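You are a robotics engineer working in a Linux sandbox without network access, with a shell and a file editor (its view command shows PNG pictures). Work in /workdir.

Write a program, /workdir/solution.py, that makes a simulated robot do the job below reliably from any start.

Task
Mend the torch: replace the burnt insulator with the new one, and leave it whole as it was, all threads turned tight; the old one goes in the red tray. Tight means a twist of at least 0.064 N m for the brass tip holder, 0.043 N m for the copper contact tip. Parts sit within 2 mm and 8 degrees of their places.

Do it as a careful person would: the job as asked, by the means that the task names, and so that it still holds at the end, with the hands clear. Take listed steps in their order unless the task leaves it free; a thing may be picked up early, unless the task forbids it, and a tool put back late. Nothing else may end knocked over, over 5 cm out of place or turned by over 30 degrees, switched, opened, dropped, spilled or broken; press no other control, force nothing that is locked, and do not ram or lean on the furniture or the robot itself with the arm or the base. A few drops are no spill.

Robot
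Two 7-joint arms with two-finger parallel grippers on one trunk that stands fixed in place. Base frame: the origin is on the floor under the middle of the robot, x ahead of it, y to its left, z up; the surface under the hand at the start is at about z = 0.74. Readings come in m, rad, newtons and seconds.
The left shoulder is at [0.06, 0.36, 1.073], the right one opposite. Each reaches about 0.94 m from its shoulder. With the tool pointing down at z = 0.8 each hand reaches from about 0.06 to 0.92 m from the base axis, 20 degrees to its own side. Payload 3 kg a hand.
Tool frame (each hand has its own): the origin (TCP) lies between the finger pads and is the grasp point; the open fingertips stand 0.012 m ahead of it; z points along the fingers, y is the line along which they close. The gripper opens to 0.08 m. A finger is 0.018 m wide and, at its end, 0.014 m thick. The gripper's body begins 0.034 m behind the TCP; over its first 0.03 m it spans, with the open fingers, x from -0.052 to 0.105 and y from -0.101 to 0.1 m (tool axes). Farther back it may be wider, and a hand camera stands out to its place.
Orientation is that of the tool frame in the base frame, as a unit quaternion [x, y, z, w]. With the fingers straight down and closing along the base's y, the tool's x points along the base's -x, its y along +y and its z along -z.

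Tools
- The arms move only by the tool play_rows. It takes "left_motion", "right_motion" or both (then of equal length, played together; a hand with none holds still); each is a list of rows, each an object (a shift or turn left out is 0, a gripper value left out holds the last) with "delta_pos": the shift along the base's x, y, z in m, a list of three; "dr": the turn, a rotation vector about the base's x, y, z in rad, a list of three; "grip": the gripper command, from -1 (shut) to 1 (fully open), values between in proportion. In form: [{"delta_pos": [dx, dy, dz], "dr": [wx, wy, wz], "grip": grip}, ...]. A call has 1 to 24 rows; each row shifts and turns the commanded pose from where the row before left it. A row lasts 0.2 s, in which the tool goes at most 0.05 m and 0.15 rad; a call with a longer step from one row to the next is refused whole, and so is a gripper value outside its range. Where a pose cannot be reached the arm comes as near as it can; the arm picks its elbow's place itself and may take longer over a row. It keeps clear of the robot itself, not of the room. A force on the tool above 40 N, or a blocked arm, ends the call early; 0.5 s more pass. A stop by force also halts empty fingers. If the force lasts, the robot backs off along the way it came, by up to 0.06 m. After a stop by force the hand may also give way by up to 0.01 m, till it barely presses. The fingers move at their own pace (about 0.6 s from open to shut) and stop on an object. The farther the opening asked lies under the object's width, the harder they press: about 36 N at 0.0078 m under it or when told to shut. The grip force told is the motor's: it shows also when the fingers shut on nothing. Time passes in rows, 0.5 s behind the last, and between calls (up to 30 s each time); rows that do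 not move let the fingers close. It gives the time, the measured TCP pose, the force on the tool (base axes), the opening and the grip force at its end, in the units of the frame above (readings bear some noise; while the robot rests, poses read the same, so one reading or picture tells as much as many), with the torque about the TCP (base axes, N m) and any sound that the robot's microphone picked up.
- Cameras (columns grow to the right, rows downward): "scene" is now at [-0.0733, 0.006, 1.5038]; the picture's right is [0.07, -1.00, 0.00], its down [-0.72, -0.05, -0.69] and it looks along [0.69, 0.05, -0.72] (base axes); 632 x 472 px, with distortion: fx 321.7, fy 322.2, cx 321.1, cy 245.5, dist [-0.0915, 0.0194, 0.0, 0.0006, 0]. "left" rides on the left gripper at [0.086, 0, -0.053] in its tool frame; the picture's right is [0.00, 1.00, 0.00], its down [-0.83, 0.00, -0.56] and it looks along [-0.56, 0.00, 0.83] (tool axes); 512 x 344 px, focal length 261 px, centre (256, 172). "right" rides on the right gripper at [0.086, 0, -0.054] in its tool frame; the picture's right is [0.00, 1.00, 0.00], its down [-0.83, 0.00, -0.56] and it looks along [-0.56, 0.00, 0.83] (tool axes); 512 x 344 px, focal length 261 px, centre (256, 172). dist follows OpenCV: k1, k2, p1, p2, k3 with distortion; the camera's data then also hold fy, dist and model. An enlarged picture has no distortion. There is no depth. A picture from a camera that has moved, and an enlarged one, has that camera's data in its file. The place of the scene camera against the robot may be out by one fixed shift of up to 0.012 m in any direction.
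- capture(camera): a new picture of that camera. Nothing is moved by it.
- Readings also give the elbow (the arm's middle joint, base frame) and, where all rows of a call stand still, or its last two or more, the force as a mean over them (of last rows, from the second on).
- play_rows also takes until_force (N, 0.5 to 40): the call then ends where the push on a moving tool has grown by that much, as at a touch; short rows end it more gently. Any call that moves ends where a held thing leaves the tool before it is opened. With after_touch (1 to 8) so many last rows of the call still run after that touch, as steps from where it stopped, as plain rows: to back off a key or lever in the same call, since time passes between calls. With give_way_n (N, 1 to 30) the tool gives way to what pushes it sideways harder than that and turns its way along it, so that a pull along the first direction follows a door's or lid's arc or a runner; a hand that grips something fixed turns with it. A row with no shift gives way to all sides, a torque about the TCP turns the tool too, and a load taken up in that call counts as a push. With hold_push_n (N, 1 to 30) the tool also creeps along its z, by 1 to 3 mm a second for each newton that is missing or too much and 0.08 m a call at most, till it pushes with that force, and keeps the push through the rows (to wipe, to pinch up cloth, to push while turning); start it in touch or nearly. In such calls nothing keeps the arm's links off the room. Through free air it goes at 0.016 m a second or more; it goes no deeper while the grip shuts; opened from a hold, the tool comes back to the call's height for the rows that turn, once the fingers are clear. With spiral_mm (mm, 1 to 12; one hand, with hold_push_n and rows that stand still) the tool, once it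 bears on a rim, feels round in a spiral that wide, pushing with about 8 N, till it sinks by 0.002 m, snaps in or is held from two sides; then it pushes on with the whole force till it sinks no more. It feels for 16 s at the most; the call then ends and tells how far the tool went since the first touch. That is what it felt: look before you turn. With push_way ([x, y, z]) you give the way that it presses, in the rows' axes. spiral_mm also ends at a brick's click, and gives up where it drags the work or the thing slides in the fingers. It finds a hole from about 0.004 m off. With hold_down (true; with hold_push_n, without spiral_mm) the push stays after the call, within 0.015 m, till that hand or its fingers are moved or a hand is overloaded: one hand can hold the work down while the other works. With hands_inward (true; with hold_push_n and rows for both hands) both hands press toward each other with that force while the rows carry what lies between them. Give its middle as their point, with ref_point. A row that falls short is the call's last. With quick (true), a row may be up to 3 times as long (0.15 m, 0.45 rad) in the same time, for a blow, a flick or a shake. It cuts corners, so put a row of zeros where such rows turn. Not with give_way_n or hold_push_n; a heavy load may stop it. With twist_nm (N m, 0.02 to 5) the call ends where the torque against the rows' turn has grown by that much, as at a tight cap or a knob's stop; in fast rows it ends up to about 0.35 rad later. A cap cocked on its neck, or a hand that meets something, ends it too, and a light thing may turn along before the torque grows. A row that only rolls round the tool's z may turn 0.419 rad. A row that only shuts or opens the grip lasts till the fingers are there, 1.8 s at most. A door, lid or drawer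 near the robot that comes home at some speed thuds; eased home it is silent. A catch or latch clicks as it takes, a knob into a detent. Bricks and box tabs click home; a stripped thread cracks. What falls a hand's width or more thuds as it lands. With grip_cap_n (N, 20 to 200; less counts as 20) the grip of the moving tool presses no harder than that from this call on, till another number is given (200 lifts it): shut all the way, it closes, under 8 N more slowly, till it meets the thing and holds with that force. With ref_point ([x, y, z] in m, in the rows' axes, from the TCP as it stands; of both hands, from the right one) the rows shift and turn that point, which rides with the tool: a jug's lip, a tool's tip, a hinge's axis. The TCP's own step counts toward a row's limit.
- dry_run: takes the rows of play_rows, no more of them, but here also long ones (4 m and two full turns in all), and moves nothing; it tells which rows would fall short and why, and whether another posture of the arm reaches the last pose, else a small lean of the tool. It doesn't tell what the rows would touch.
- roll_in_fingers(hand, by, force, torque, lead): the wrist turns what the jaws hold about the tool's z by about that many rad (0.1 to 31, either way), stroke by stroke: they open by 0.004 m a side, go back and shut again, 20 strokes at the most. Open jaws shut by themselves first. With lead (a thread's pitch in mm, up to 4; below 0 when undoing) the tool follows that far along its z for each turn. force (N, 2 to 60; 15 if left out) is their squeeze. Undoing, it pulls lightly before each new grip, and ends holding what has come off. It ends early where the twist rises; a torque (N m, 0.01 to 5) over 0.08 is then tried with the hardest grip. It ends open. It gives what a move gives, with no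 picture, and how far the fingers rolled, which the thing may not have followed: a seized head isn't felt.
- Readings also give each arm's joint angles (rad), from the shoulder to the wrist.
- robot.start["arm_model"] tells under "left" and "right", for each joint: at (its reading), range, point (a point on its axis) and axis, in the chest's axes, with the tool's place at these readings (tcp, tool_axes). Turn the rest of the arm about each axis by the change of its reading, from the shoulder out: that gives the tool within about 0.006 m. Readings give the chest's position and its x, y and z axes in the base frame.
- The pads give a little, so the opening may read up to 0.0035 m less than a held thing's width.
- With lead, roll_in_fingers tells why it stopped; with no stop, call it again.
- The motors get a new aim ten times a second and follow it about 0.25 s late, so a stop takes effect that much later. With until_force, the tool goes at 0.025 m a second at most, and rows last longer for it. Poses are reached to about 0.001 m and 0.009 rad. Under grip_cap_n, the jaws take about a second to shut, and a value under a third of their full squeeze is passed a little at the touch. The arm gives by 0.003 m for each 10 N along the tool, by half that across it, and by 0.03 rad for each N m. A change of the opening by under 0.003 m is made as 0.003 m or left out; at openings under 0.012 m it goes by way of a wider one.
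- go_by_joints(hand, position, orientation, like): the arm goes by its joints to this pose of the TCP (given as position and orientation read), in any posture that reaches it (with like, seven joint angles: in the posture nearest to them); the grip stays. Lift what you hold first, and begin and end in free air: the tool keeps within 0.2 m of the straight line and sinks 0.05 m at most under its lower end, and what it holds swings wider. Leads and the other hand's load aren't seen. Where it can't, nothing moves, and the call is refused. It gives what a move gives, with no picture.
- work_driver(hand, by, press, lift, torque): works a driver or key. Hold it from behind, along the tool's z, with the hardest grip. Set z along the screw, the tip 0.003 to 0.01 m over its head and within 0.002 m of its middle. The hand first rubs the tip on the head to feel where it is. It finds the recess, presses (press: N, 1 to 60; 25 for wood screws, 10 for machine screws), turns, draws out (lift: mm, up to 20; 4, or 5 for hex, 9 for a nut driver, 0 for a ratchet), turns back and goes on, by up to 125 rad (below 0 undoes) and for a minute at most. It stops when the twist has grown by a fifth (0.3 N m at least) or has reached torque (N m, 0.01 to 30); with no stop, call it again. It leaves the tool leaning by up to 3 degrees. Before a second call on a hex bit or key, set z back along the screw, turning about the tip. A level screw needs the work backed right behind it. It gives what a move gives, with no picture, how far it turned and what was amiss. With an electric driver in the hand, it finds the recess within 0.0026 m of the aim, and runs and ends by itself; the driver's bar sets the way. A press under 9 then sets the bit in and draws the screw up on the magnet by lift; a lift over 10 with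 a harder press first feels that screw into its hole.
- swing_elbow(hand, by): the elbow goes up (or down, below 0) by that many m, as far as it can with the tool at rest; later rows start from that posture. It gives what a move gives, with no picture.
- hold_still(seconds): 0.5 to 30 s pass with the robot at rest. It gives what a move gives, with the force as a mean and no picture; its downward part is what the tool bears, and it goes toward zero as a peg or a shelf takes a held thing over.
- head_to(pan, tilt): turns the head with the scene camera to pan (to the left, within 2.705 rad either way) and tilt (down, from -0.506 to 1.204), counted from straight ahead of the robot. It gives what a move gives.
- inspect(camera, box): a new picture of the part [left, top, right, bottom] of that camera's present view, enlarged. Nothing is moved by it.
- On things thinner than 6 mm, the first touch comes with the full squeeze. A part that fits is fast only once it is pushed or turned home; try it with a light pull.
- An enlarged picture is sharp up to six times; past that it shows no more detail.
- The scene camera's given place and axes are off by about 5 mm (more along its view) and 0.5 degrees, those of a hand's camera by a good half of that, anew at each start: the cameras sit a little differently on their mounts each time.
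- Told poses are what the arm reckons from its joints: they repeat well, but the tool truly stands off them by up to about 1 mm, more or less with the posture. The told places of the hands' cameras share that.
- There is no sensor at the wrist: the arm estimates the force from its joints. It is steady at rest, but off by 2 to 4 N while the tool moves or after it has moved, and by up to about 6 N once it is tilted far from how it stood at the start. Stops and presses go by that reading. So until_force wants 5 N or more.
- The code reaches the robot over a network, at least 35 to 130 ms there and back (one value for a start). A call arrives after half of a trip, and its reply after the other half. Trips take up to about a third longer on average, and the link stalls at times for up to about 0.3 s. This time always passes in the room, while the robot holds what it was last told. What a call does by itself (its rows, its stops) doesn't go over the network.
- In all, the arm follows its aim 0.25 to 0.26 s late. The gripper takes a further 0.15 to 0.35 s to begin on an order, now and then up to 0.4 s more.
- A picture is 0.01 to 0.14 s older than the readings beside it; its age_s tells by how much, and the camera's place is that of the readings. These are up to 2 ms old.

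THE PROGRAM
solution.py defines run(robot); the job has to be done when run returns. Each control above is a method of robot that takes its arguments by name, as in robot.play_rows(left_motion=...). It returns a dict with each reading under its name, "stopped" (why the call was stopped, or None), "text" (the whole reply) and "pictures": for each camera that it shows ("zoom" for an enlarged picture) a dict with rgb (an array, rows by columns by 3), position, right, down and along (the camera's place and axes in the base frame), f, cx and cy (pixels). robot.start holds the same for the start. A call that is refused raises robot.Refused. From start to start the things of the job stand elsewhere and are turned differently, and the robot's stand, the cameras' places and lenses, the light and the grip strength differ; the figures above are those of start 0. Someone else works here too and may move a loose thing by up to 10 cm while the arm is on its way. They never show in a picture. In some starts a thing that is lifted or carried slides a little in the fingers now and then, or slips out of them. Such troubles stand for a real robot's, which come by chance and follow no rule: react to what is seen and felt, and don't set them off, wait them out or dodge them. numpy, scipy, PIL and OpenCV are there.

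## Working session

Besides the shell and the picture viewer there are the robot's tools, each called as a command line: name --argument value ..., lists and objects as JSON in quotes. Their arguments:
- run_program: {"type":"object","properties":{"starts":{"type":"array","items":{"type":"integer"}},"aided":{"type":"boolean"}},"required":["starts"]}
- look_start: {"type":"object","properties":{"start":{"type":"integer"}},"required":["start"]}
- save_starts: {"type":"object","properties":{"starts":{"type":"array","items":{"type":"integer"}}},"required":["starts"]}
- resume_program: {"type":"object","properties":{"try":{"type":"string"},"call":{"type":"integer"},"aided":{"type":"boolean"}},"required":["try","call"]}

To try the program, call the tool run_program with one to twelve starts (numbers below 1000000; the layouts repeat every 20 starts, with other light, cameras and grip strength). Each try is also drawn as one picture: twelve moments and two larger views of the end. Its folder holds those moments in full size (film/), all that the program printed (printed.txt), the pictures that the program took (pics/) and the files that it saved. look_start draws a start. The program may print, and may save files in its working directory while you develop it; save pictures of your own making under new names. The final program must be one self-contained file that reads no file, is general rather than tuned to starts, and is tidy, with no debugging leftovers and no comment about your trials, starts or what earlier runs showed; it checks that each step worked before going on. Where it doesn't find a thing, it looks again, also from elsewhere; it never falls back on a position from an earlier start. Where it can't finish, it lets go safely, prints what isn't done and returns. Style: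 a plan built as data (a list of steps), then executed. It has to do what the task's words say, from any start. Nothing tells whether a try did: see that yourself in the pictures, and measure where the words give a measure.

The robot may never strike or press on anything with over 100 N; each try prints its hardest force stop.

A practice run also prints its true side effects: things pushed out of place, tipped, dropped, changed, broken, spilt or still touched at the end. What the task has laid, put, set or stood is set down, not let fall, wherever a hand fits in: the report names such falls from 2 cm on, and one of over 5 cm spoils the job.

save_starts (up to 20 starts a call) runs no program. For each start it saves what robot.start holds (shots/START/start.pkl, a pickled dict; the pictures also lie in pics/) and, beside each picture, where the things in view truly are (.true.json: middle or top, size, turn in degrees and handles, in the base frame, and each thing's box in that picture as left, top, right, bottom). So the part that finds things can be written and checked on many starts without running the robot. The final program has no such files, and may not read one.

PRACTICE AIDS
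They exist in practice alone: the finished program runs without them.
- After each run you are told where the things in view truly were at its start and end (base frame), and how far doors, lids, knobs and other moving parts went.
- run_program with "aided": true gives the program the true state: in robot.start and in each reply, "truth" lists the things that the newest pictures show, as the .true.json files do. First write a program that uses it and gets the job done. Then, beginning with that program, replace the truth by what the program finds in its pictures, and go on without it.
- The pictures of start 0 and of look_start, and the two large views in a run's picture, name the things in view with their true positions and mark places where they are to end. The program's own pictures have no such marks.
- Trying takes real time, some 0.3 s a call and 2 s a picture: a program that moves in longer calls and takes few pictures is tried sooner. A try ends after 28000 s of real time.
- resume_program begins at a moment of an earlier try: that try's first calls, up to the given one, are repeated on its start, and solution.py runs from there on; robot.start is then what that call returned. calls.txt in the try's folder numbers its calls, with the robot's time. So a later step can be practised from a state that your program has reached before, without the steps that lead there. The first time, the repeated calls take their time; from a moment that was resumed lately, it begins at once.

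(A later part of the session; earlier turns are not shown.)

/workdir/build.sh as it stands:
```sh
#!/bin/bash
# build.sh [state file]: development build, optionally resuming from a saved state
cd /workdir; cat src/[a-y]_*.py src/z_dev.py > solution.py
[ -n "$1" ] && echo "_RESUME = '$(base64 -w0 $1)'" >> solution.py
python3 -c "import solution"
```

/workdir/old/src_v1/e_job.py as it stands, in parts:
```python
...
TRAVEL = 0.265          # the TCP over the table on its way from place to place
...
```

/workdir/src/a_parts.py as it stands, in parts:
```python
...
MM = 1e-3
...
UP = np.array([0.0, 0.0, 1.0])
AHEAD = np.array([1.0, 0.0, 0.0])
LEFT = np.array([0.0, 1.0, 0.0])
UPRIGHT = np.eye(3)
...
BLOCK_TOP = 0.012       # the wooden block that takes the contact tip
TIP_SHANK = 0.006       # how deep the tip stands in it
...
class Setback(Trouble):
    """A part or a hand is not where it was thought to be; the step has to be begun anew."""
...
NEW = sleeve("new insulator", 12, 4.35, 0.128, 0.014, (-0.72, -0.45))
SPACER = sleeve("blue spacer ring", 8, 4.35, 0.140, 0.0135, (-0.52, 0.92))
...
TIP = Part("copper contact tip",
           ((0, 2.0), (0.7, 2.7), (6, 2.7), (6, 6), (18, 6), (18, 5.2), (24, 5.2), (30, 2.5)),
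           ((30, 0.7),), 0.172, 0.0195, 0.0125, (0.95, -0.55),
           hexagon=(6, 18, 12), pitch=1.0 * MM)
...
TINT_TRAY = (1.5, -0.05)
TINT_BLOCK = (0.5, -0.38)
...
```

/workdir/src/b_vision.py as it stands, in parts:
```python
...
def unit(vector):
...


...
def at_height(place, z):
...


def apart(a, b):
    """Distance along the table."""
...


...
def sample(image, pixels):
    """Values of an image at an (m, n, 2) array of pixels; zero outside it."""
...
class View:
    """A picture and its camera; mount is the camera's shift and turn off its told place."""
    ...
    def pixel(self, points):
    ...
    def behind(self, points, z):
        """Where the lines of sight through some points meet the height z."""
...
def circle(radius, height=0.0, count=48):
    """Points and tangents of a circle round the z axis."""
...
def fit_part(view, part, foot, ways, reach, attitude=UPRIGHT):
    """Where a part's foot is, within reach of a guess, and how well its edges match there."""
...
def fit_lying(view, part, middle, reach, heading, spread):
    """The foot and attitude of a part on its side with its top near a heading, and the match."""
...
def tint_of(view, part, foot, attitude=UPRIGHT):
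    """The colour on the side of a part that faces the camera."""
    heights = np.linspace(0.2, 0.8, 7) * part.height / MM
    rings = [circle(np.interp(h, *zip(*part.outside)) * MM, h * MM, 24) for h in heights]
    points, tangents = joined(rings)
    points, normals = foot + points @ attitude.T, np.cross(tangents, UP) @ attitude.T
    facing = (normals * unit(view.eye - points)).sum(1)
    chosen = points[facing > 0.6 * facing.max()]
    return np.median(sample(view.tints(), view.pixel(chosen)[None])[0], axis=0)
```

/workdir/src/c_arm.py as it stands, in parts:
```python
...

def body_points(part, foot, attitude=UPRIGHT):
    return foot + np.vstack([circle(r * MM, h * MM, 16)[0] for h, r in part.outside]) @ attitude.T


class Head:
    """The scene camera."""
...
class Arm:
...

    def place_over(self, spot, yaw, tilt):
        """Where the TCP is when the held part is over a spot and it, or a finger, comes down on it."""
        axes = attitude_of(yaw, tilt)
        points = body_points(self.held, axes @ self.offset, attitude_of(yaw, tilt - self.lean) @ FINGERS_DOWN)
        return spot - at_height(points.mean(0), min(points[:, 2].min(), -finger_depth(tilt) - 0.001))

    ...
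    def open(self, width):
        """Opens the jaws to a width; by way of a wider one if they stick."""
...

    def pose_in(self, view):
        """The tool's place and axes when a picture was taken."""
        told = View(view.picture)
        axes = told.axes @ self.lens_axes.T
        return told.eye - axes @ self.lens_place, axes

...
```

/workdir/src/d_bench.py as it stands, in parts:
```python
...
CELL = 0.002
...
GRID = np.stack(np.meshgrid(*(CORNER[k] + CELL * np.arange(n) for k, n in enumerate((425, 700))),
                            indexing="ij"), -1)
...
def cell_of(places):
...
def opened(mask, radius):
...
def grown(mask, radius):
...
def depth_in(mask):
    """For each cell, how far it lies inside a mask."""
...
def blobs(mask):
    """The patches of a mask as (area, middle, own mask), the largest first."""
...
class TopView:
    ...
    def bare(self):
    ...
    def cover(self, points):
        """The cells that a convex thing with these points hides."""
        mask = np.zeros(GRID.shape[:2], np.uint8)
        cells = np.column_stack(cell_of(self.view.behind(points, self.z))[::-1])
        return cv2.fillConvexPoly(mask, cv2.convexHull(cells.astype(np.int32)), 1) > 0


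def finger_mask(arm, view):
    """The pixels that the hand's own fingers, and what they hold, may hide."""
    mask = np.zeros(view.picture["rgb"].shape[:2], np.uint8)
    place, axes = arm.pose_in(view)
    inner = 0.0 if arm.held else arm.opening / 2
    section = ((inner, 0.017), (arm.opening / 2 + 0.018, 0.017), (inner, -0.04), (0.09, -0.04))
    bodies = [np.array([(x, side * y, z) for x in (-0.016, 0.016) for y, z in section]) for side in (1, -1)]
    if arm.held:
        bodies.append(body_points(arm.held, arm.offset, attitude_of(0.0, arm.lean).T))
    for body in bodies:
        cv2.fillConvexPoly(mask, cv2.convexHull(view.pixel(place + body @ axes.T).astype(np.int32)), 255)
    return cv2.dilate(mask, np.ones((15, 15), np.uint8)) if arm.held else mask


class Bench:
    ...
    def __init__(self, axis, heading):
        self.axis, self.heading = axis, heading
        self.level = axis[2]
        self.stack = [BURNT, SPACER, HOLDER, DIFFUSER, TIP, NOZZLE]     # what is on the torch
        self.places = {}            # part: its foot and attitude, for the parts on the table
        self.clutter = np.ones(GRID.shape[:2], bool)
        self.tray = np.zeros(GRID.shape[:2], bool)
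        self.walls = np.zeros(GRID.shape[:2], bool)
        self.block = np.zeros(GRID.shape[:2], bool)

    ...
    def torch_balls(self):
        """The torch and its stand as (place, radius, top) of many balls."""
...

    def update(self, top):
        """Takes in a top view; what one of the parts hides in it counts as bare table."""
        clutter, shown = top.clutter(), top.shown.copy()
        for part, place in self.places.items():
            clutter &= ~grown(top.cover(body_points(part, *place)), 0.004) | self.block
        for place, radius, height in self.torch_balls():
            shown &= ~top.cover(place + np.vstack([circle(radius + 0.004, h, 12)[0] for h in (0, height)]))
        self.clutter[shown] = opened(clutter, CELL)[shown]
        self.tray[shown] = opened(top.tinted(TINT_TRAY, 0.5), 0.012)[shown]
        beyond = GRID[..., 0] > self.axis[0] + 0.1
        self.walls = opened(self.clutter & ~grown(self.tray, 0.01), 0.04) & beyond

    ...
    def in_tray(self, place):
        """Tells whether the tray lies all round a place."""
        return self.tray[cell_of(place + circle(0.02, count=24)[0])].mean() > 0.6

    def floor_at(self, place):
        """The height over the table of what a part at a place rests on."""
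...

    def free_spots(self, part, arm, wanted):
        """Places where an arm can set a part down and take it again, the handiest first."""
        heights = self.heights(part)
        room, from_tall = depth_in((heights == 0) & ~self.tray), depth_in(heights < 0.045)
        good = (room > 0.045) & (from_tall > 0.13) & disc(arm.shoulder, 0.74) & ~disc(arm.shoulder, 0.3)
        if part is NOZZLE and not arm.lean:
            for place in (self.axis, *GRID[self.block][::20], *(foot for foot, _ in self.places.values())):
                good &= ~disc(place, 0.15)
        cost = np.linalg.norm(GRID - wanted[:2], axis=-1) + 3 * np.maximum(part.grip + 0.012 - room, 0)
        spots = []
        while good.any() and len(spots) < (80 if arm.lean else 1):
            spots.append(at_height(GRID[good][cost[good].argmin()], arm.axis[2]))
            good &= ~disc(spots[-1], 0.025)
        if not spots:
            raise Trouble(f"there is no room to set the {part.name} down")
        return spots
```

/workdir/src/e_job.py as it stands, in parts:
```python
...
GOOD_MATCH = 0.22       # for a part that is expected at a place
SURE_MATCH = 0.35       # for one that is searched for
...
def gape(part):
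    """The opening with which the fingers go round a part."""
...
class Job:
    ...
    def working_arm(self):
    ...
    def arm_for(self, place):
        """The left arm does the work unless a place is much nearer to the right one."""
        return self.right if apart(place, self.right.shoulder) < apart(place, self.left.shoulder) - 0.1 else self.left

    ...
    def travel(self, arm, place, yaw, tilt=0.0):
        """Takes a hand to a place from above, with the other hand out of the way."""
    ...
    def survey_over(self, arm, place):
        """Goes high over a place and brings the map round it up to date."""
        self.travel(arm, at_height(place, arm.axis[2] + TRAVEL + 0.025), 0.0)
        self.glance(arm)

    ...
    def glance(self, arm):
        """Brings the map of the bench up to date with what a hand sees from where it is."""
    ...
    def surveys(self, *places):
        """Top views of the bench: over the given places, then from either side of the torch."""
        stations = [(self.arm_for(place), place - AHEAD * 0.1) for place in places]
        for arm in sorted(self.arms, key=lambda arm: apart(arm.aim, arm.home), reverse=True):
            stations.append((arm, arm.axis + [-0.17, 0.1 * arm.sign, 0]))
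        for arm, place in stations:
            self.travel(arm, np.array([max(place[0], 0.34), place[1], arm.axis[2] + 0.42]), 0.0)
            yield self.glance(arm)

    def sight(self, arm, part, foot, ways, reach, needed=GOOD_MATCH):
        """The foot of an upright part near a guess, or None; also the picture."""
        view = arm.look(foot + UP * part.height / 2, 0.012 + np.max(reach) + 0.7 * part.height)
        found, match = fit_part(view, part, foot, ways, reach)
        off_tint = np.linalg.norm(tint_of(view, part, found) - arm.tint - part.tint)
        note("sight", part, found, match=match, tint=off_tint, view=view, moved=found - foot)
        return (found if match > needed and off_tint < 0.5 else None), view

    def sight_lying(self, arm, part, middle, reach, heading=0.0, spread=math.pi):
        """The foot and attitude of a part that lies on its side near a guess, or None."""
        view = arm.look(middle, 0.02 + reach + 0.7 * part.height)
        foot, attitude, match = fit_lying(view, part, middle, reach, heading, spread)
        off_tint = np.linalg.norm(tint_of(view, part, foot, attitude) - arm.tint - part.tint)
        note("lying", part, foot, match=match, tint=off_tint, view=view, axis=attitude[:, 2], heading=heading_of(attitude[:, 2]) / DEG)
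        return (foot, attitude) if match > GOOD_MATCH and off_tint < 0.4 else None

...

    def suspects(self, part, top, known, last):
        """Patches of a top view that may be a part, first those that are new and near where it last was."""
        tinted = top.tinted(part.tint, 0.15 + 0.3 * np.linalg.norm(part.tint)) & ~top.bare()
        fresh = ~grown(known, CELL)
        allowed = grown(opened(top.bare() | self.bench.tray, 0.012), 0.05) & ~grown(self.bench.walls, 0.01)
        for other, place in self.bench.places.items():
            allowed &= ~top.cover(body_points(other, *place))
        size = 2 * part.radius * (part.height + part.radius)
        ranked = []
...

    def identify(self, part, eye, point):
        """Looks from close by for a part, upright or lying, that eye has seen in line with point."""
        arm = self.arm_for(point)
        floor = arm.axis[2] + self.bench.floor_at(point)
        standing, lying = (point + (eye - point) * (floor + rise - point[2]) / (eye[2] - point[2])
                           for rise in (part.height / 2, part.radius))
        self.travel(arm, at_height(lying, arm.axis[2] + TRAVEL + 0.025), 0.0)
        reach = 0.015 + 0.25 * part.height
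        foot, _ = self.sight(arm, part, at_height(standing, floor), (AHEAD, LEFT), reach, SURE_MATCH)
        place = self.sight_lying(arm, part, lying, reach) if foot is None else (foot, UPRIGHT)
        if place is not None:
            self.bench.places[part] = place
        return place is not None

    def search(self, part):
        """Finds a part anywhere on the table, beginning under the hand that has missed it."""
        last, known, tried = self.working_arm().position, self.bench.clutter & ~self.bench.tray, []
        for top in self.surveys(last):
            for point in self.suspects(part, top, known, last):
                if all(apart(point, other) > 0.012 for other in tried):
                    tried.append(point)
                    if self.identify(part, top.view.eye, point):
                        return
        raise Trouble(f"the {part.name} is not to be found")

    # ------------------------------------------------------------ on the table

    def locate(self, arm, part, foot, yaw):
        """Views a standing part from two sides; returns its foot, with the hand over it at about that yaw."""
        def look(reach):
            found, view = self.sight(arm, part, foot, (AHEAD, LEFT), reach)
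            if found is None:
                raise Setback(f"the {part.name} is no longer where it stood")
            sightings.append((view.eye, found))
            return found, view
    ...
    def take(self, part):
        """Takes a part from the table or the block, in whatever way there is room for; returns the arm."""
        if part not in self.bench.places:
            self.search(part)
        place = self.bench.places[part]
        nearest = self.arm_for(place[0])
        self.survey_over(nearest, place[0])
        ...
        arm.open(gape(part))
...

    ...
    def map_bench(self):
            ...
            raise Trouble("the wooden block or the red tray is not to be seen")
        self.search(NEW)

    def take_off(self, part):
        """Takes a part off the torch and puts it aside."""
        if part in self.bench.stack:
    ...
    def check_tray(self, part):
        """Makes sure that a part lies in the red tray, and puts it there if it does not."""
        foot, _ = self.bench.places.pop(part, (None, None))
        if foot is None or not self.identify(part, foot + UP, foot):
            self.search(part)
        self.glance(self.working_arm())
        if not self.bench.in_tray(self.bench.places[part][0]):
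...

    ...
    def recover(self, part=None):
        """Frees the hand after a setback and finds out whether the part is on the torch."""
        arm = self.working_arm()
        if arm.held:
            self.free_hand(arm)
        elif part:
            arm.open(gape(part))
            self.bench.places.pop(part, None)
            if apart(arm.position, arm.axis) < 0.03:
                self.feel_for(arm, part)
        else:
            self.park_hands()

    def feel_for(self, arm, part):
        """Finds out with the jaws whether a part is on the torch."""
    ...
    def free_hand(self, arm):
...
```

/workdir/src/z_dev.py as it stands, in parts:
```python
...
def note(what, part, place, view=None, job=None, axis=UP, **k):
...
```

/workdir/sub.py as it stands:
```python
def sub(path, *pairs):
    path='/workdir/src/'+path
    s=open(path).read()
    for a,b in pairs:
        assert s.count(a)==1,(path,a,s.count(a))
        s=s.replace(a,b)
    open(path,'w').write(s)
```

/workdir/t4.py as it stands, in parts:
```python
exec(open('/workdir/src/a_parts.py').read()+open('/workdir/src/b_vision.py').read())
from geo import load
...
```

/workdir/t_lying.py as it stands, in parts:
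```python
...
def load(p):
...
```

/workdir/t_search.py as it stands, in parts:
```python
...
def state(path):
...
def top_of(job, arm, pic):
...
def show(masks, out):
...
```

View /workdir/pics/m.png

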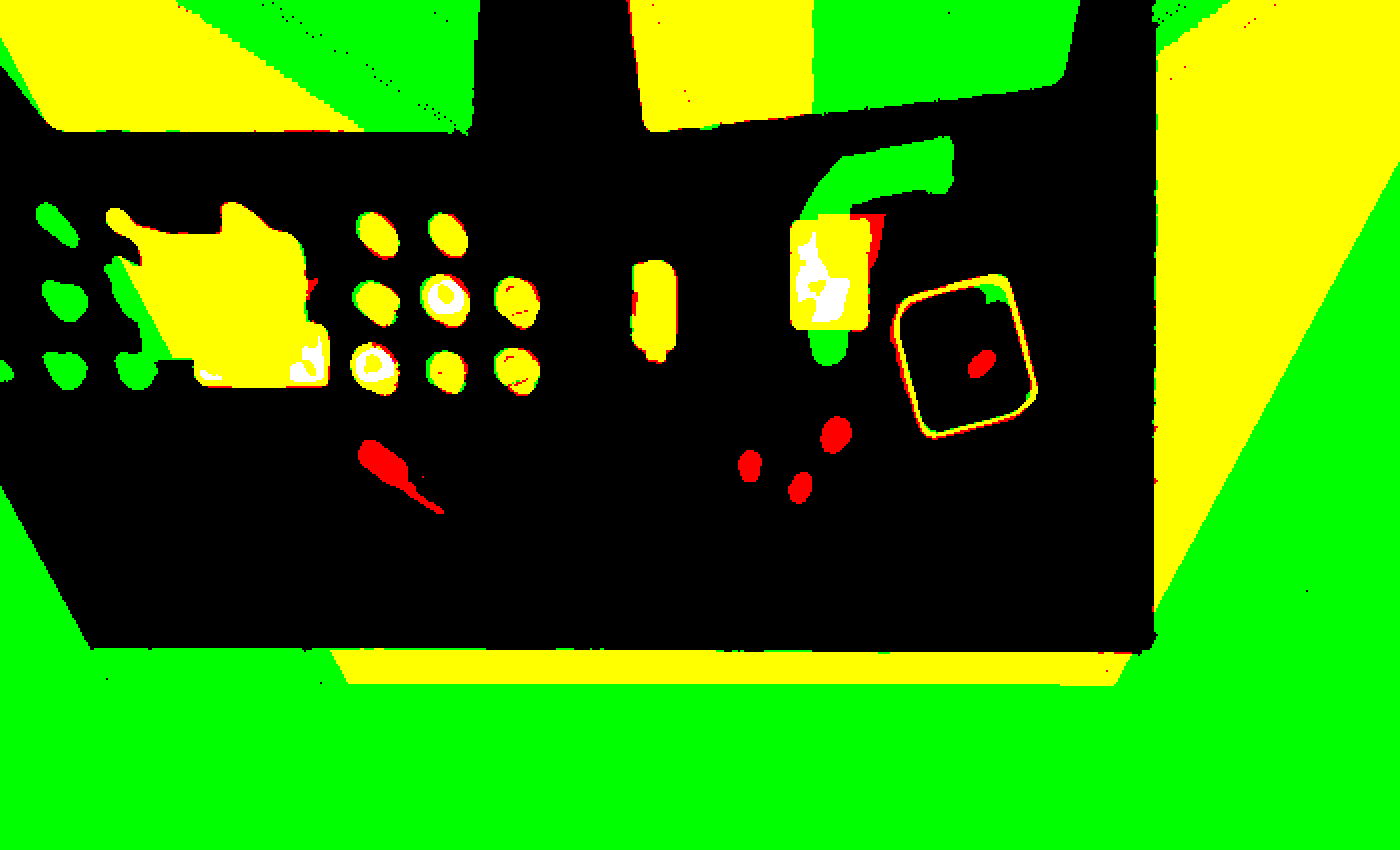

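```bash
cd /workdir && python3 - <<'EOF'
import glob,re,collections,numpy as np
d=collections.defaultdict(list)
for f in sorted(glob.glob('runs/0[23]*/log.txt')):
    step=''
    for l in open(f):
        if l.startswith('=='): step=l
        m=re.match(r'\[\d+\] (sight|lying) (\w+) @\[([^\]]*)\](?: err=\[([^\]]*)\] tilt=(\d+))?.* match=([\d.]+) tint=([\d.]+)',l)
        if not m or not m[4]: continue
        p=np.array(m[3].split(),float); e=np.array(m[4].split(),float)
        if np.linalg.norm(e[:2])>4 or p[2]>800: continue
        name=m[2]
        if name=='insula': name='burnt' if ('tray' in step) else 'new'
        if (m[1]=='lying')!=(int(m[5])>45): continue
        d[(name,m[1])].append((float(m[6]),float(m[7])))
for k,v in sorted(d.items()):
    v=np.array(v); print(k,len(v),'match',np.percentile(v[:,0],[0,5,50,100]).round(2),'tint',np.percentile(v[:,1],[50,95,100]).round(2))
EOF
```

```text
('burnt', 'sight') 12 match [0.52 0.53 0.55 0.67] tint [0.09 0.17 0.24]
('diffus', 'lying') 4 match [0.64 0.65 0.74 0.8 ] tint [0.26 0.26 0.26]
('diffus', 'sight') 44 match [0.47 0.5  0.62 0.69] tint [0.06 0.31 0.31]
('holder', 'lying') 4 match [0.32 0.33 0.4  0.46] tint [0.2  0.29 0.3 ]
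('holder', 'sight') 35 match [0.49 0.49 0.57 0.61] tint [0.08 0.19 0.2 ]
('new', 'sight') 40 match [0.56 0.6  0.64 0.68] tint [0.1  0.2  0.33]
('nozzle', 'lying') 34 match [0.38 0.39 0.46 0.56] tint [0.21 0.26 0.27]
('nozzle', 'sight') 60 match [0.35 0.37 0.5  0.56] tint [0.04 0.14 0.19]
('ring', 'sight') 30 match [0.57 0.58 0.62 0.66] tint [0.12 0.28 0.29]
('tip', 'lying') 9 match [0.16 0.2  0.34 0.43] tint [0.1  0.24 0.28]
('tip', 'sight') 46 match [0.24 0.29 0.4  0.47] tint [0.09 0.35 0.4 ]
```

```bash
cd /workdir && for r in runs/032_start14 runs/032_start15 runs/032_start19 runs/031_start15; do echo $r $(grep -c inspect $r/calls.txt) $(ls $r/pics/*zoom.png | wc -l); done; cat runs/032_start19/pics/711_zoom.json | head -c 600; echo; grep -h -B1 "lying" runs/03[12]*/log.txt | grep -A1 "sight" | grep -v "^--" | cut -c1-150 | head -60
```

```text
runs/032_start14 79 79
runs/032_start15 78 78
runs/032_start19 94 94
runs/031_start15 50 50
{"position": [0.6101, 0.3519, 1.0857], "right": [0.001, 1.0, 0.0014], "down": [0.8285, -0.0016, 0.5601], "along": [0.5601, 0.0007, -0.8285], "f": 1552.6, "cx": 220.3, "cy": 704.8, "age_s": 0.036}
[91] sight nozzle @[465.1 339.2 740.4] err=[-22.9 -30.8 34.4] tilt=90 yaw=154.0 match=0.02 tint=0.05 moved=[ -5.65 -39.29 0. ]
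[92] lying nozzle @[507.3 412.3 752.9] err=[-1.3 0. -0.1] tilt=90 yaw=154.0 match=0.39 tint=0.23 heading=-116.0
[88] sight nozzle @[401.1 348.8 740.8] err=[-18.9 29.8 34.8] tilt=90 yaw=-137.0 match=0.07 tint=0.02 moved=[-0.3 22.83 0. ]
[89] lying nozzle @[387.6 353.3 753.3] err=[-0.4 -0.1 0.3] tilt=90 yaw=-137.0 match=0.39 tint=0.19 heading=-47.0
[255] sight tip @[408.9 123.6 740.8] err=[-119.1 -112.4 9.8] tilt=90 yaw=-61.0 match=0.21 tint=1.62 moved=[-6.26 1.03 0. ]
[256] lying tip @[430.1 104.5 746.8] err=[-106.7 -119.4 0.8] tilt=90 yaw=-61.0 match=0.17 tint=1.09 heading=126.0
[258] sight tip @[516.2 230.7 740.8] err=[-11.8 -5.3 9.8] tilt=90 yaw=-61.0 match=0.15 tint=1.06 moved=[-10.21 -4.99 0. ]
[259] lying tip @[541. 243. 746.8] err=[-0.2 -0.1 0.8] tilt=90 yaw=-61.0 match=0.16 tint=0.12 heading=-151.5
[261] sight tip @[639.4 13.8 740.8] err=[ 111.4 -222.2 9.8] tilt=90 yaw=-61.0 match=0.16 tint=0.85 moved=[10.54 20.24 0. ]
[262] lying tip @[608.2 19.4 746.8] err=[ 94.4 -221.3 0.8] tilt=90 yaw=-61.0 match=0.16 tint=0.83 heading=-18.0
[266] sight tip @[410.1 127.2 740.8] err=[-117.9 -108.8 9.8] tilt=90 yaw=-61.0 match=0.2 tint=1.63 moved=[-5.93 -8.8 0. ]
[267] lying tip @[429. 103.7 746.8] err=[-107.2 -119.7 0.8] tilt=90 yaw=-61.0 match=0.17 tint=1.1 heading=123.0
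[269] sight tip @[588.9 396.8 740.8] err=[ 60.9 160.8 9.8] tilt=90 yaw=-61.0 match=0.19 tint=0.89 moved=[-12.62 -21.36 0. ]
[270] lying tip @[597.1 410.3 746.8] err=[ 73.4 188.6 0.8] tilt=90 yaw=-61.0 match=0.13 tint=1.13 heading=73.5
[277] sight tip @[519.7 328.2 740.8] err=[-8.3 92.2 9.8] tilt=90 yaw=-61.0 match=0.23 tint=0.7 moved=[-11.44 -13.61 0. ]
[278] lying tip @[528.4 340.7 746.8] err=[ 5. 119. 0.8] tilt=90 yaw=-61.0 match=0.14 tint=1.1 heading=72.0
[280] sight tip @[587.8 327.4 740.8] err=[59.8 91.4 9.8] tilt=90 yaw=-61.0 match=0.2 tint=0.68 moved=[-10.73 -14.81 0. ]
[281] lying tip @[597.8 339.9 746.8] err=[ 74.9 118.1 0.8] tilt=90 yaw=-61.0 match=0.13 tint=1.11 heading=70.5
[88] sight nozzle @[468.6 255.7 741. ] err=[-24.4 -31.3 35. ] tilt=90 yaw=158.0 match=0.05 tint=0.13 moved=[-12.69 -33.73 0. ]
[89] lying nozzle @[511.2 330.2 753.5] err=[ 0.6 -0.4 0.5] tilt=90 yaw=158.0 match=0.41 tint=0.25 heading=-112.0
[170] sight nozzle @[417.6 369. 741. ] err=[11.6 -9. 35. ] tilt=90 yaw=79.0 match=0.23 tint=0.15 moved=[ 9.7 -6.36 0. ]
[171] lying nozzle @[452.4 369.5 753.5] err=[0.3 0.4 0.5] tilt=90 yaw=79.0 match=0.39 tint=0.25 heading=169.0
[96] sight nozzle @[493.8 404.3 740.5] err=[13.8 0.3 34.5] tilt=90 yaw=92.0 match=0.18 tint=0.19 moved=[12.87 -3.38 0. ]
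[97] lying nozzle @[526.2 406.3 753. ] err=[-0.8 0.7 0. ] tilt=90 yaw=92.0 match=0.42 tint=0.21 heading=-178.0
[274] sight tip @[502.2 143.5 740.5] err=[-6.8 2.5 9.5] tilt=90 yaw=17.0 match=0.15 tint=1.08 moved=[-3.39 0.51 0. ]
[275] lying tip @[504.3 156.1 746.5] err=[-0.4 0.7 0.5] tilt=90 yaw=17.0 match=0.33 tint=0.08 heading=-73.5
[386] sight diffus @[487. 252.4 740.5] err=[ 3. -0.6 1.5] tilt=90 yaw=-110.0 match=0.2 tint=0.26 moved=[ 5.37 -1.23 0. ]
[387] lying diffus @[473.7 257.5 749.5] err=[-0.8 1.2 0.5] tilt=90 yaw=-110.0 match=0.64 tint=0.26 heading=-19.5
[517] sight holder @[622. 376.4 740.5] match=0.24 tint=0.8 moved=[ 0.39 -1.3 0. ]
[518] lying holder @[638.7 395.9 750.3] match=0.17 tint=1.15 heading=-132.0
[520] sight holder @[760.3 40.1 740.5] match=0.2 tint=1.67 moved=[14.41 16.18 0. ]
[521] lying holder @[743.9 39.2 750.3] match=0.19 tint=1.65 heading=3.0
[525] sight holder @[603.7 153.2 740.5] match=0.27 tint=1.31 moved=[-6.83 7.48 0. ]
[526] lying holder @[621.6 141.1 750.3] match=0.19 tint=1.24 heading=139.5
[528] sight holder @[603.6 155.9 740.5] match=0.27 tint=1.25 moved=[-6.2 -8.64 0. ]
[529] lying holder @[600.4 158.7 750.3] match=0.18 tint=1.27 heading=-31.5
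[534] sight holder @[690. 384.7 740.5] match=0.24 tint=0.79 moved=[-0.19 7.89 0. ]
[535] lying holder @[701. 373.4 750.3] match=0.15 tint=1.15 heading=136.5
[537] sight holder @[697.1 63.8 740.5] match=0.2 tint=1.06 moved=[-16.11 20.66 0. ]
[538] lying holder @[748.7 64.3 750.3] match=0.27 tint=0.98 heading=174.0
[540] sight holder @[722.3 574.1 740.5] match=0.17 tint=1.12 moved=[ 0.49 -15.08 0. ]
[541] lying holder @[740.5 624. 750.3] match=0.14 tint=0.93 heading=-91.5
[547] sight holder @[ 589.8 -130.9 739.5] match=0.18 tint=0.97 moved=[-0.57 0.37 0. ]
[548] lying holder @[ 558.6 -139.8 749.4] match=0.19 tint=0.99 heading=13.5
[552] sight holder @[760.6 101.1 740.5] match=0.21 tint=1.84 moved=[ 2.75 -16.18 0. ]
[553] lying holder @[766.7 84.7 750.3] match=0.17 tint=1.79 heading=91.5
[555] sight holder @[736.2 79. 740.5] match=0.18 tint=0.98 moved=[ 22.92 -15.3 0. ]
[556] lying holder @[748.3 77.7 750.3] match=0.29 tint=1.0 heading=-174.0
[87] sight nozzle @[399.1 358.5 741. ] err=[-28.9 -22.5 35. ] tilt=90 yaw=-57.0 match=0.09 tint=0.12 moved=[-10.99 -26.43 0. ]
[88] lying nozzle @[388.6 354.4 753.5] err=[-0.4 -0.3 0.5] tilt=90 yaw=-57.0 match=0.48 tint=0.23 heading=34.0
[247] sight tip @[493.2 106.5 741. ] err=[ 0.2 0.5 10. ] tilt=90 yaw=-112.0 match=0.23 tint=0.33 moved=[ 3.41 -0.18 0. ]
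[248] lying tip @[506.6 100.8 747. ] err=[-0.3 0.6 1. ] tilt=90 yaw=-112.0 match=0.43 tint=0.28 heading=157.5
[491] sight holder @[408. 127.3 741. ] match=0.26 tint=1.29 moved=[-2.24 -8.27 0. ]
[492] lying holder @[405.8 126.1 750.9] match=0.17 tint=1.25 heading=-4.5
[494] sight holder @[410. 124.3 741. ] match=0.27 tint=1.32 moved=[-10.2 6.53 0. ]
[495] lying holder @[407.2 125.3 750.9] match=0.17 tint=0.87 heading=3.0
[497] sight holder @[638.9 14.5 741. ] match=0.18 tint=0.97 moved=[13.64 20.78 0. ]
[498] lying holder @[645. 13.4 750.9] match=0.3 tint=0.97 heading=174.0
[500] sight holder @[521.2 326.2 741. ] match=0.24 tint=0.77 moved=[ 3.4 -3.2 0. ]
[501] lying holder @[519.6 341.3 750.9] match=0.15 tint=1.07 heading=-64.5
```

```bash
cd /workdir && cp -r src old/src_v2 && python3 - <<'EOF'
from sub import sub
sub('b_vision.py',
("""    return np.median(sample(view.tints(), view.pixel(chosen)[None])[0], axis=0)""",
"""    return np.median(sample(view.tints(), view.pixel(chosen)[None])[0], axis=0)


def body_points(part, foot, attitude=UPRIGHT, margin=0.0):
    return foot + np.vstack([circle(r * MM + margin, h * MM + math.copysign(margin, h - 1), 16)[0]
                             for h, r in part.outside]) @ attitude.T


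def hull_of(pixels, shape):
    \"\"\"A mask of the convex patch round some (column, row) pixels.\"\"\"
    return cv2.fillConvexPoly(np.zeros(shape, np.uint8), cv2.convexHull(pixels.astype(np.int32)), 1) > 0


def stands_out(view, part, foot, attitude, table_tint):
    \"\"\"Tells whether a part's colour ends at its outline, as it does not on a larger thing of that colour.\"\"\"
    tints = view.tints() - table_tint
    inner, outer = (hull_of(view.pixel(body_points(part, foot, attitude, margin)), tints.shape[:2])
                    for margin in (0.002, 0.004))
    alike = np.linalg.norm(tints[outer & ~inner] - part.tint, axis=1) < 0.4 * np.linalg.norm(part.tint)
    return alike.sum() <= 0.1 * alike.size"""))
sub('c_arm.py',
("""def body_points(part, foot, attitude=UPRIGHT):
    return foot + np.vstack([circle(r * MM, h * MM, 16)[0] for h, r in part.outside]) @ attitude.T


""",""),
("""    def place_over(self, spot, yaw, tilt):""",
"""    def nearest_to(self, place):
        \"\"\"The nearest place from which the upright hand can overlook another.\"\"\"
        spoke = at_height(place - self.shoulder, 0)
        place = place - unit(spoke) * max(np.linalg.norm(spoke) - 0.74, 0.0)
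        return place + AHEAD * max(0.34 - place[0], 0.0)

    def place_over(self, spot, yaw, tilt):"""))
sub('d_bench.py',
("""        mask = np.zeros(GRID.shape[:2], np.uint8)
        cells = np.column_stack(cell_of(self.view.behind(points, self.z))[::-1])
        return cv2.fillConvexPoly(mask, cv2.convexHull(cells.astype(np.int32)), 1) > 0
""","""        return hull_of(np.column_stack(cell_of(self.view.behind(points, self.z))[::-1]), GRID.shape[:2])
"""),
("""    mask = np.zeros(view.picture["rgb"].shape[:2], np.uint8)
    place, axes = arm.pose_in(view)""","""    place, axes = arm.pose_in(view)"""),
("""    for body in bodies:
        cv2.fillConvexPoly(mask, cv2.convexHull(view.pixel(place + body @ axes.T).astype(np.int32)), 255)
""","""    mask = np.uint8(255) * np.any([hull_of(view.pixel(place + body @ axes.T), view.size[::-1]) for body in bodies], 0)
"""),
("""        self.tray = np.zeros(GRID.shape[:2], bool)
""","""        self.fixtures = np.zeros(GRID.shape[:2], bool)                  # the clutter that was there at the start
        self.tray = np.zeros(GRID.shape[:2], bool)
"""),
('''        """Takes in a top view; what one of the parts hides in it counts as bare table."""
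        clutter, shown = top.clutter(), top.shown.copy()
        for part, place in self.places.items():
            clutter &= ~grown(top.cover(body_points(part, *place)), 0.004) | self.block
        for place, radius, height in self.torch_balls():
            shown &= ~top.cover(place + np.vstack([circle(radius + 0.004, h, 12)[0] for h in (0, height)]))
        self.clutter[shown] = opened(clutter, CELL)[shown]
        self.tray[shown] = opened(top.tinted(TINT_TRAY, 0.5), 0.012)[shown]
''','''        """Takes in a top view, and strikes from it what the torch hides."""
        for place, radius, height in self.torch_balls():
            top.shown &= ~top.cover(place + np.vstack([circle(radius + 0.004, h, 12)[0] for h in (0, height)]))
        clutter = top.clutter() & (self.block | ~self.parts_in(top))
        self.clutter[top.shown] = opened(clutter, CELL)[top.shown]
        self.tray[top.shown] = False
        for area, _, red in blobs(opened(top.tinted(TINT_TRAY, 0.5), 0.004))[:1]:
            if area > 0.0015:
                self.tray |= hull_of(np.argwhere(red)[:, ::-1], red.shape)
'''),
("""    def update(self, top):""",'''    def parts_in(self, top):
        """The cells of a top view that the parts with known places hide."""
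        hidden = np.zeros(GRID.shape[:2], bool)
        for part, place in self.places.items():
            hidden |= top.cover(body_points(part, *place, margin=0.005))
        return hidden

    def update(self, top):'''),
('''        """Tells whether the tray lies all round a place."""
        return self.tray[cell_of(place + circle(0.02, count=24)[0])].mean() > 0.6
''','''        return depth_in(self.tray)[cell_of(place)] > 0.006
'''),
('''    def free_spots(self, part, arm, wanted):''','''    def suspects(self, part, top, last):
        """Patches of a top view that may be a part, first those of its colour and near where it last was."""
        odd = top.clutter() & ~top.tinted(TINT_TRAY, 0.5) & ~self.parts_in(top)
        odd &= grown(opened(top.bare() | self.tray, 0.012), 0.05) & ~grown(self.walls, 0.01)
        odd &= ~grown(self.fixtures, CELL) | (self.block if part is TIP else False)
        odd &= ~grown(self.tray, 0.006) | (depth_in(self.tray) > 0.004)
        tinted = top.tinted(part.tint, 0.15 + 0.3 * np.linalg.norm(part.tint))
        size = 2 * part.radius * (part.height + part.radius)
        ranked = []
        for doubt, mask in ((0.0, odd & tinted), (1.0, odd)):
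            for area, middle, _ in blobs(opened(mask, CELL)):
                if 0.12 * size < area < 3 * size and apart(middle, self.axis) < 0.7:
                    ranked.append((doubt + abs(math.log(area / size)) + apart(middle, last) / 0.15, *middle))
        return [at_height(suspect[1:], top.z) for suspect in sorted(ranked)[:6]]

    def free_spots(self, part, arm, wanted):'''))
s=open('src/e_job.py').read()
a=s.index('    def suspects(self, part, top, known, last):'); b=s.index('    # ------------------------------------------------------------ on the table')
s=s[:a]+'''    def identify(self, part, eye, point):
        """Looks from close by for a part, upright or lying, that eye has seen in line with point."""
        arm = self.arm_for(point)
        floor = arm.axis[2] + self.bench.floor_at(point)
        standing, lying = (point + (eye - point) * (floor + rise - point[2]) / (eye[2] - point[2])
                           for rise in (part.height / 2, part.radius))
        if part is TIP and self.bench.block[cell_of(standing)]:
            floor = arm.axis[2] + BLOCK_TOP - TIP_SHANK
        self.travel(arm, arm.nearest_to(at_height(lying, arm.axis[2] + TRAVEL + 0.025)), 0.0)
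        reach = 0.015 + 0.25 * part.height
        view = arm.look(lying, 0.02 + reach + 0.7 * part.height)
        foot, match = fit_part(view, part, at_height(standing, floor), (AHEAD, LEFT), reach)
        fits = [(foot, UPRIGHT, match)]
        if match < SURE_MATCH:
            fits.append(fit_lying(view, part, lying, reach, 0.0, math.pi))
        foot, attitude, match = max(fits, key=lambda fit: fit[2])
        note("identify", part, foot, match=[fit[2] for fit in fits], view=view, axis=attitude[:, 2], up=attitude[2, 2], tint=arm.off_tint(view, part, foot, attitude), out=str(stands_out(view, part, foot, attitude, arm.tint)))
        if (match > GOOD_MATCH and arm.off_tint(view, part, foot, attitude) < 0.42
                and stands_out(view, part, foot, attitude, arm.tint)):
            self.bench.places[part] = foot, attitude
        return part in self.bench.places

    def search(self, part):
        """Finds a part anywhere on the table, beginning under the hand that has missed it."""
        last, tried = self.working_arm().position, []
        for top in self.surveys(last):
            for point in self.bench.suspects(part, top, last):
                if all(apart(point, other) > 0.012 for other in tried):
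                    tried.append(point)
                    if self.identify(part, top.view.eye, point):
                        return
        raise Setback(f"the {part.name} is not to be found")

'''+s[b:]
open('src/e_job.py','w').write(s)
sub('e_job.py',
("""        self.travel(arm, at_height(place, arm.axis[2] + TRAVEL + 0.025), 0.0)
        self.glance(arm)""","""        self.travel(arm, arm.nearest_to(at_height(place, arm.axis[2] + TRAVEL + 0.025)), 0.0)
        self.glance(arm)"""),
("np.array([max(place[0], 0.34), place[1], arm.axis[2] + 0.42])","arm.nearest_to(at_height(place, arm.axis[2] + 0.42))"),
("np.linalg.norm(tint_of(view, part, found) - arm.tint - part.tint)","arm.off_tint(view, part, found)"),
("np.linalg.norm(tint_of(view, part, foot, attitude) - arm.tint - part.tint)","arm.off_tint(view, part, foot, attitude)"),
("""        self.search(NEW)
""","""        self.search(NEW)
        self.glance(self.working_arm())
        self.bench.fixtures = self.bench.clutter & ~grown(self.bench.tray, 0.008)
"""),
('''        return self.right if apart(place, self.right.shoulder) < apart(place, self.left.shoulder) - 0.1 else self.left''',
'''        left, right = (apart(place, arm.shoulder) for arm in self.arms)
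        return self.right if right < left - (0.1 if left < 0.76 else 0.0) else self.left'''))
sub('c_arm.py',
("""    def pose_in(self, view):""",'''    def off_tint(self, view, part, foot, attitude=UPRIGHT):
        """How far the colour at a place in one of this camera's pictures is from that of a part."""
        return np.linalg.norm(tint_of(view, part, foot, attitude) - self.tint - part.tint)

    def pose_in(self, view):'''))
EOF
grep -n "SURE_MATCH" src/*.py; ./build.sh
cat > t_s2.py <<'EOF'
from t_search import *
job=state('runs/032_start19/state_0613.pkl')
j0=state('runs/032_start19/state_0064.pkl')
job.bench.fixtures=j0.bench.clutter & ~grown(j0.bench.tray,0.008)
top=top_of(job, job.left,'runs/032_start19/pics/687_left.png')
print(np.round(job.bench.suspects(SPACER, top, np.array([0.5,0.09,1])),3))
show([top.clutter(), job.bench.fixtures, job.bench.tray],'pics/m.png')
for pic,foot in (('711',[0.692,0.3501,0.7409]),('689',[0.5631,-0.0353,0.7409])):
    v=View(load(f'runs/032_start19/pics/{pic}_zoom.png'),job.left.mount)
    p=SPACER if pic=='711' else NEW
    f,m=fit_part(v,p,np.array(foot),(AHEAD,LEFT),0.017); print(f,m,stands_out(v,p,f,UPRIGHT,job.left.tint))
    f,a,m=fit_lying(v,p,np.array(foot)+UP*0.009,0.017,0,np.pi); print(f,m,stands_out(v,p,f,a,job.left.tint))
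EOF
python3 t_s2.py
```

```text
src/e_job.py:6:SURE_MATCH = 0.35       # for one that is searched for
src/e_job.py:198:        if match < SURE_MATCH:
[[ 0.64 -0.18  0.74]
 [ 0.71  0.49  0.74]]
[0.69 0.35 0.74] 0.3574052831613104 False
[0.7  0.35 0.75] 0.44855105236248505 False
[ 0.56 -0.04  0.74] 0.6419568981744528 True
[ 0.56 -0.03  0.75] 0.3334629721582936 False
```

View /workdir/pics/m.png

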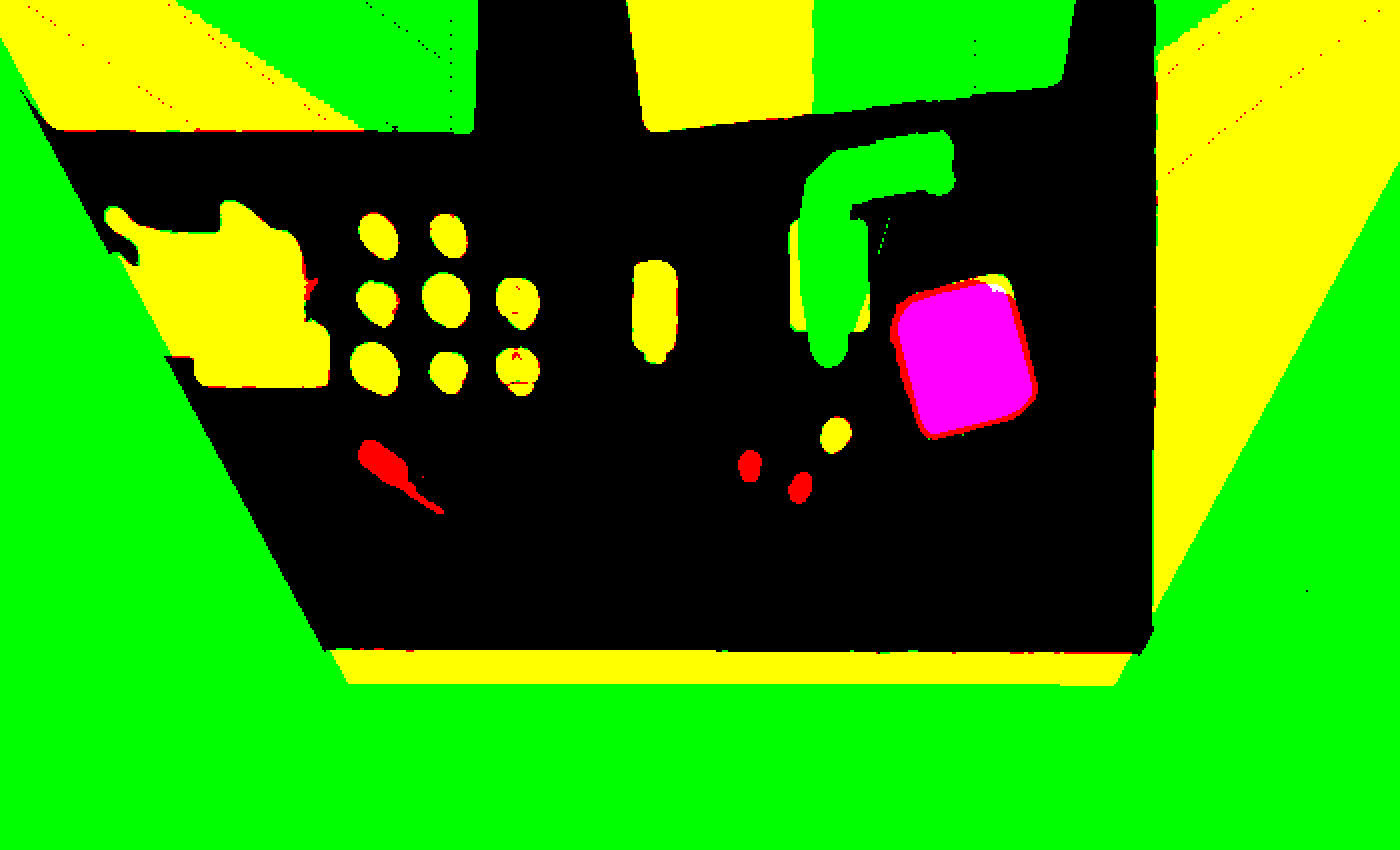

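```bash
cd /workdir && python3 - <<'EOF'
from sub import sub
sub('d_bench.py',
("""        odd &= ~grown(self.fixtures, CELL) | (self.block if part is TIP else False)
""","""        odd &= ~grown(self.fixtures, CELL) | (depth_in(self.block) > 0.004) & ~top.tinted(TINT_BLOCK, 0.25)
"""),
("""        self.fixtures = np.zeros(GRID.shape[:2], bool)                  # the clutter that was there at the start
        self.tray = np.zeros(GRID.shape[:2], bool)
        self.walls = np.zeros(GRID.shape[:2], bool)
        self.block = np.zeros(GRID.shape[:2], bool)
""","""        self.seen, self.tray, self.walls, self.block = np.zeros((4, *GRID.shape[:2]), bool)
        self.fixtures = self.seen.copy()                                # what stood there before the job began
"""),
("""        self.tray[top.shown] = False
""","""        self.seen |= top.shown
        self.tray[top.shown] = False
"""))
sub('e_job.py',
("self.bench.clutter & ~grown(self.bench.tray, 0.008)","self.bench.clutter & self.bench.seen & ~grown(self.bench.tray, 0.008)"),
('''        """Finds a part anywhere on the table, beginning under the hand that has missed it."""
        last, tried = self.working_arm().position, []
''','''        """Finds a part anywhere on the table, beginning where it last stood or was held."""
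        last, tried = self.working_arm().position, []
        if part in self.bench.places:
            last = body_points(part, *self.bench.places.pop(part)).mean(0)
            if self.identify(part, last + UP, last):
                return
'''),
("""        if part not in self.bench.places:
            self.search(part)
        place = self.bench.places[part]
""","""        place = self.bench.places[part]
"""),
("""        foot, _ = self.bench.places.pop(part, (None, None))
        if foot is None or not self.identify(part, foot + UP, foot):
            self.search(part)
        self.glance""","""        self.search(part)
        self.glance"""),
('''        """Frees the hand after a setback and finds out whether the part is on the torch."""
        arm = self.working_arm()
        if arm.held:
            self.free_hand(arm)
        elif part:
            arm.open(gape(part))
            self.bench.places.pop(part, None)
            if apart(arm.position, arm.axis) < 0.03:
                self.feel_for(arm, part)
''','''        """Frees the hand after a setback and finds out where the part is."""
        arm = self.working_arm()
        if arm.held:
            self.free_hand(arm)
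        elif part:
            arm.open(gape(part))
            if apart(arm.position, arm.axis) < 0.03 and part not in self.bench.places:
                self.feel_for(arm, part)
            if part not in self.bench.stack:
                self.search(part)
'''))
EOF
./build.sh; sed -n '/def recover/,/def withdraw/p' src/e_job.py
```

```text
    def recover(self, part=None):
        """Frees the hand after a setback and finds out where the part is."""
        arm = self.working_arm()
        if arm.held:
            self.free_hand(arm)
        elif part:
            arm.open(gape(part))
            if apart(arm.position, arm.axis) < 0.03 and part not in self.bench.places:
                self.feel_for(arm, part)
            if part not in self.bench.stack:
                self.search(part)
        else:
            self.park_hands()

    def feel_for(self, arm, part):
        """Finds out with the jaws whether a part is on the torch."""
        if part not in self.bench.stack:
            self.bench.stack.append(part)
        try:
            self.grip_on_torch(arm, part, 1)
        except Setback:
            self.bench.stack.remove(part)
        self.let_go(arm, part)

    def free_hand(self, arm):
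        if arm.held in self.bench.stack:
            self.let_go(arm, arm.held)
        elif arm.held:
            self.put_aside(arm, arm.held)

    def carry_out(self, step, parts):
        """Does one step of the plan, anew after each setback."""
        for attempt in range(ATTEMPTS):
            try:
                if attempt:
                    self.recover(*parts)
                return step(self, *parts)
            except Setback as setback:
                print(f"Trying again: {setback}.")
                note("SLIP", None, None, why=str(setback))
        raise Trouble("too many setbacks")

    def withdraw(self):
```

run_program --starts '[8,9,19,16]' --aided true

```text
start 8: the program ran to its end; ended at 967 s after 687 calls; force stops 0; side effects: none; picture: runs/033_start8/film.png
truly, at the start (base frame, m): new insulator middle [0.499, -0.026, 0.746], turned 130.0 degrees; silver nozzle middle [0.55, 0.02, 0.897], turned -90.0 degrees; mig scrap top [0.605, -0.151, 0.744], turned -81.0 degrees; grooved yellow roller middle [0.593, 0.33, 0.746], turned -90.0 degrees; grooved yellow roller middle [0.525, 0.33, 0.746], turned -90.0 degrees; red axle cap middle [0.661, 0.4, 0.746], turned -90.0 degrees; grooved blue roller middle [0.593, 0.4, 0.746], turned -90.0 degrees; long plain rib middle [0.602, -0.49, 0.77], turned -90.0 degrees; plain black roller middle [0.525, 0.4, 0.746], turned -90.0 degrees; red tray middle [0.605, -0.151, 0.752], turned -81.0 degrees
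truly, at the end (base frame, m): silver nozzle middle [0.55, 0.02, 0.897], turned -91.0 degrees; burnt insulator middle [0.61, -0.15, 0.75], turned -134.0 degrees; mig scrap top [0.605, -0.151, 0.744], turned -81.0 degrees; grooved blue roller middle [0.525, 0.47, 0.746], turned -90.0 degrees; plain black roller middle [0.525, 0.4, 0.746], turned -90.0 degrees; long plain rib middle [0.602, -0.49, 0.77], turned -90.0 degrees
The torch is mended.
calls 687 time 966.6 real 677

start 9: the program ran to its end; ended at 1018 s after 700 calls; force stops 0; side effects: none; picture: runs/033_start9/film.png
truly, at the start (base frame, m): new insulator middle [0.675, -0.034, 0.746], turned 74.0 degrees; copper contact tip middle [0.55, 0.12, 0.927], turned -90.0 degrees; silver nozzle middle [0.55, 0.12, 0.897], turned -90.0 degrees; mig scrap top [0.45, 0.043, 0.744], turned 154.0 degrees; grooved yellow roller middle [0.525, 0.43, 0.746], turned -90.0 degrees; red tray middle [0.45, 0.043, 0.752], turned 154.0 degrees; long plain rib middle [0.602, -0.39, 0.77], turned -90.0 degrees; long holed plate middle [0.654, -0.39, 0.77], turned -90.0 degrees; grooved yellow roller middle [0.593, 0.43, 0.746], turned -90.0 degrees; long holed plate middle [0.706, -0.39, 0.77], turned -90.0 degrees
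truly, at the end (base frame, m): silver nozzle middle [0.55, 0.12, 0.897], turned -90.0 degrees; burnt insulator middle [0.455, 0.044, 0.75], turned -91.0 degrees; mig scrap top [0.45, 0.043, 0.744], turned 154.0 degrees; plain black roller middle [0.525, 0.5, 0.746], turned -90.0 degrees; grooved yellow roller middle [0.525, 0.43, 0.746], turned -90.0 degrees; grooved blue roller middle [0.525, 0.57, 0.746], turned -90.0 degrees
Trying again: the blue spacer ring has slid in the fingers.
The torch is mended.
calls 700 time 1018.2 real 696

start 19: the program ran to its end; ended at 1121 s after 788 calls; force stops 0; side effects: none; picture: runs/033_start19/film.png
truly, at the start (base frame, m): new insulator middle [0.562, -0.035, 0.746], turned -152.0 degrees; silver nozzle middle [0.65, -0.03, 0.897], turned -90.0 degrees; mig scrap top [0.634, -0.159, 0.744], turned -75.0 degrees
truly, at the end (base frame, m): silver nozzle middle [0.65, -0.031, 0.897], turned -89.0 degrees; burnt insulator middle [0.638, -0.16, 0.75], turned -138.0 degrees; mig scrap top [0.634, -0.159, 0.744], turned -75.0 degrees
Trying again: the brass tip holder has left the left hand.
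Trying again: the white gas diffuser has left the left hand.
Trying again: the silver nozzle has slid in the fingers.
The torch is mended.
calls 788 time 1121.1 real 761

start 16: the program ran to its end; ended at 1032 s after 710 calls; force stops 0; side effects: none; picture: runs/033_start16/film.png
truly, at the start (base frame, m): new insulator middle [0.698, 0.151, 0.746], turned -170.0 degrees; silver nozzle middle [0.6, 0.07, 0.897], turned -90.0 degrees; mig scrap top [0.673, -0.099, 0.744], turned 33.0 degrees; grooved yellow roller middle [0.575, 0.38, 0.746], turned -90.0 degrees; plain black roller middle [0.575, 0.45, 0.746], turned -90.0 degrees; grooved yellow roller middle [0.643, 0.38, 0.746], turned -90.0 degrees; grooved blue roller middle [0.643, 0.45, 0.746], turned -90.0 degrees; red tray middle [0.673, -0.099, 0.752], turned 33.0 degrees; long plain rib middle [0.652, -0.44, 0.77], turned -90.0 degrees
truly, at the end (base frame, m): silver nozzle middle [0.6, 0.07, 0.897], turned -89.0 degrees; burnt insulator middle [0.677, -0.099, 0.75], turned -85.0 degrees; mig scrap top [0.673, -0.099, 0.744], turned 33.0 degrees
The torch is mended.
calls 710 time 1031.7 real 692
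```

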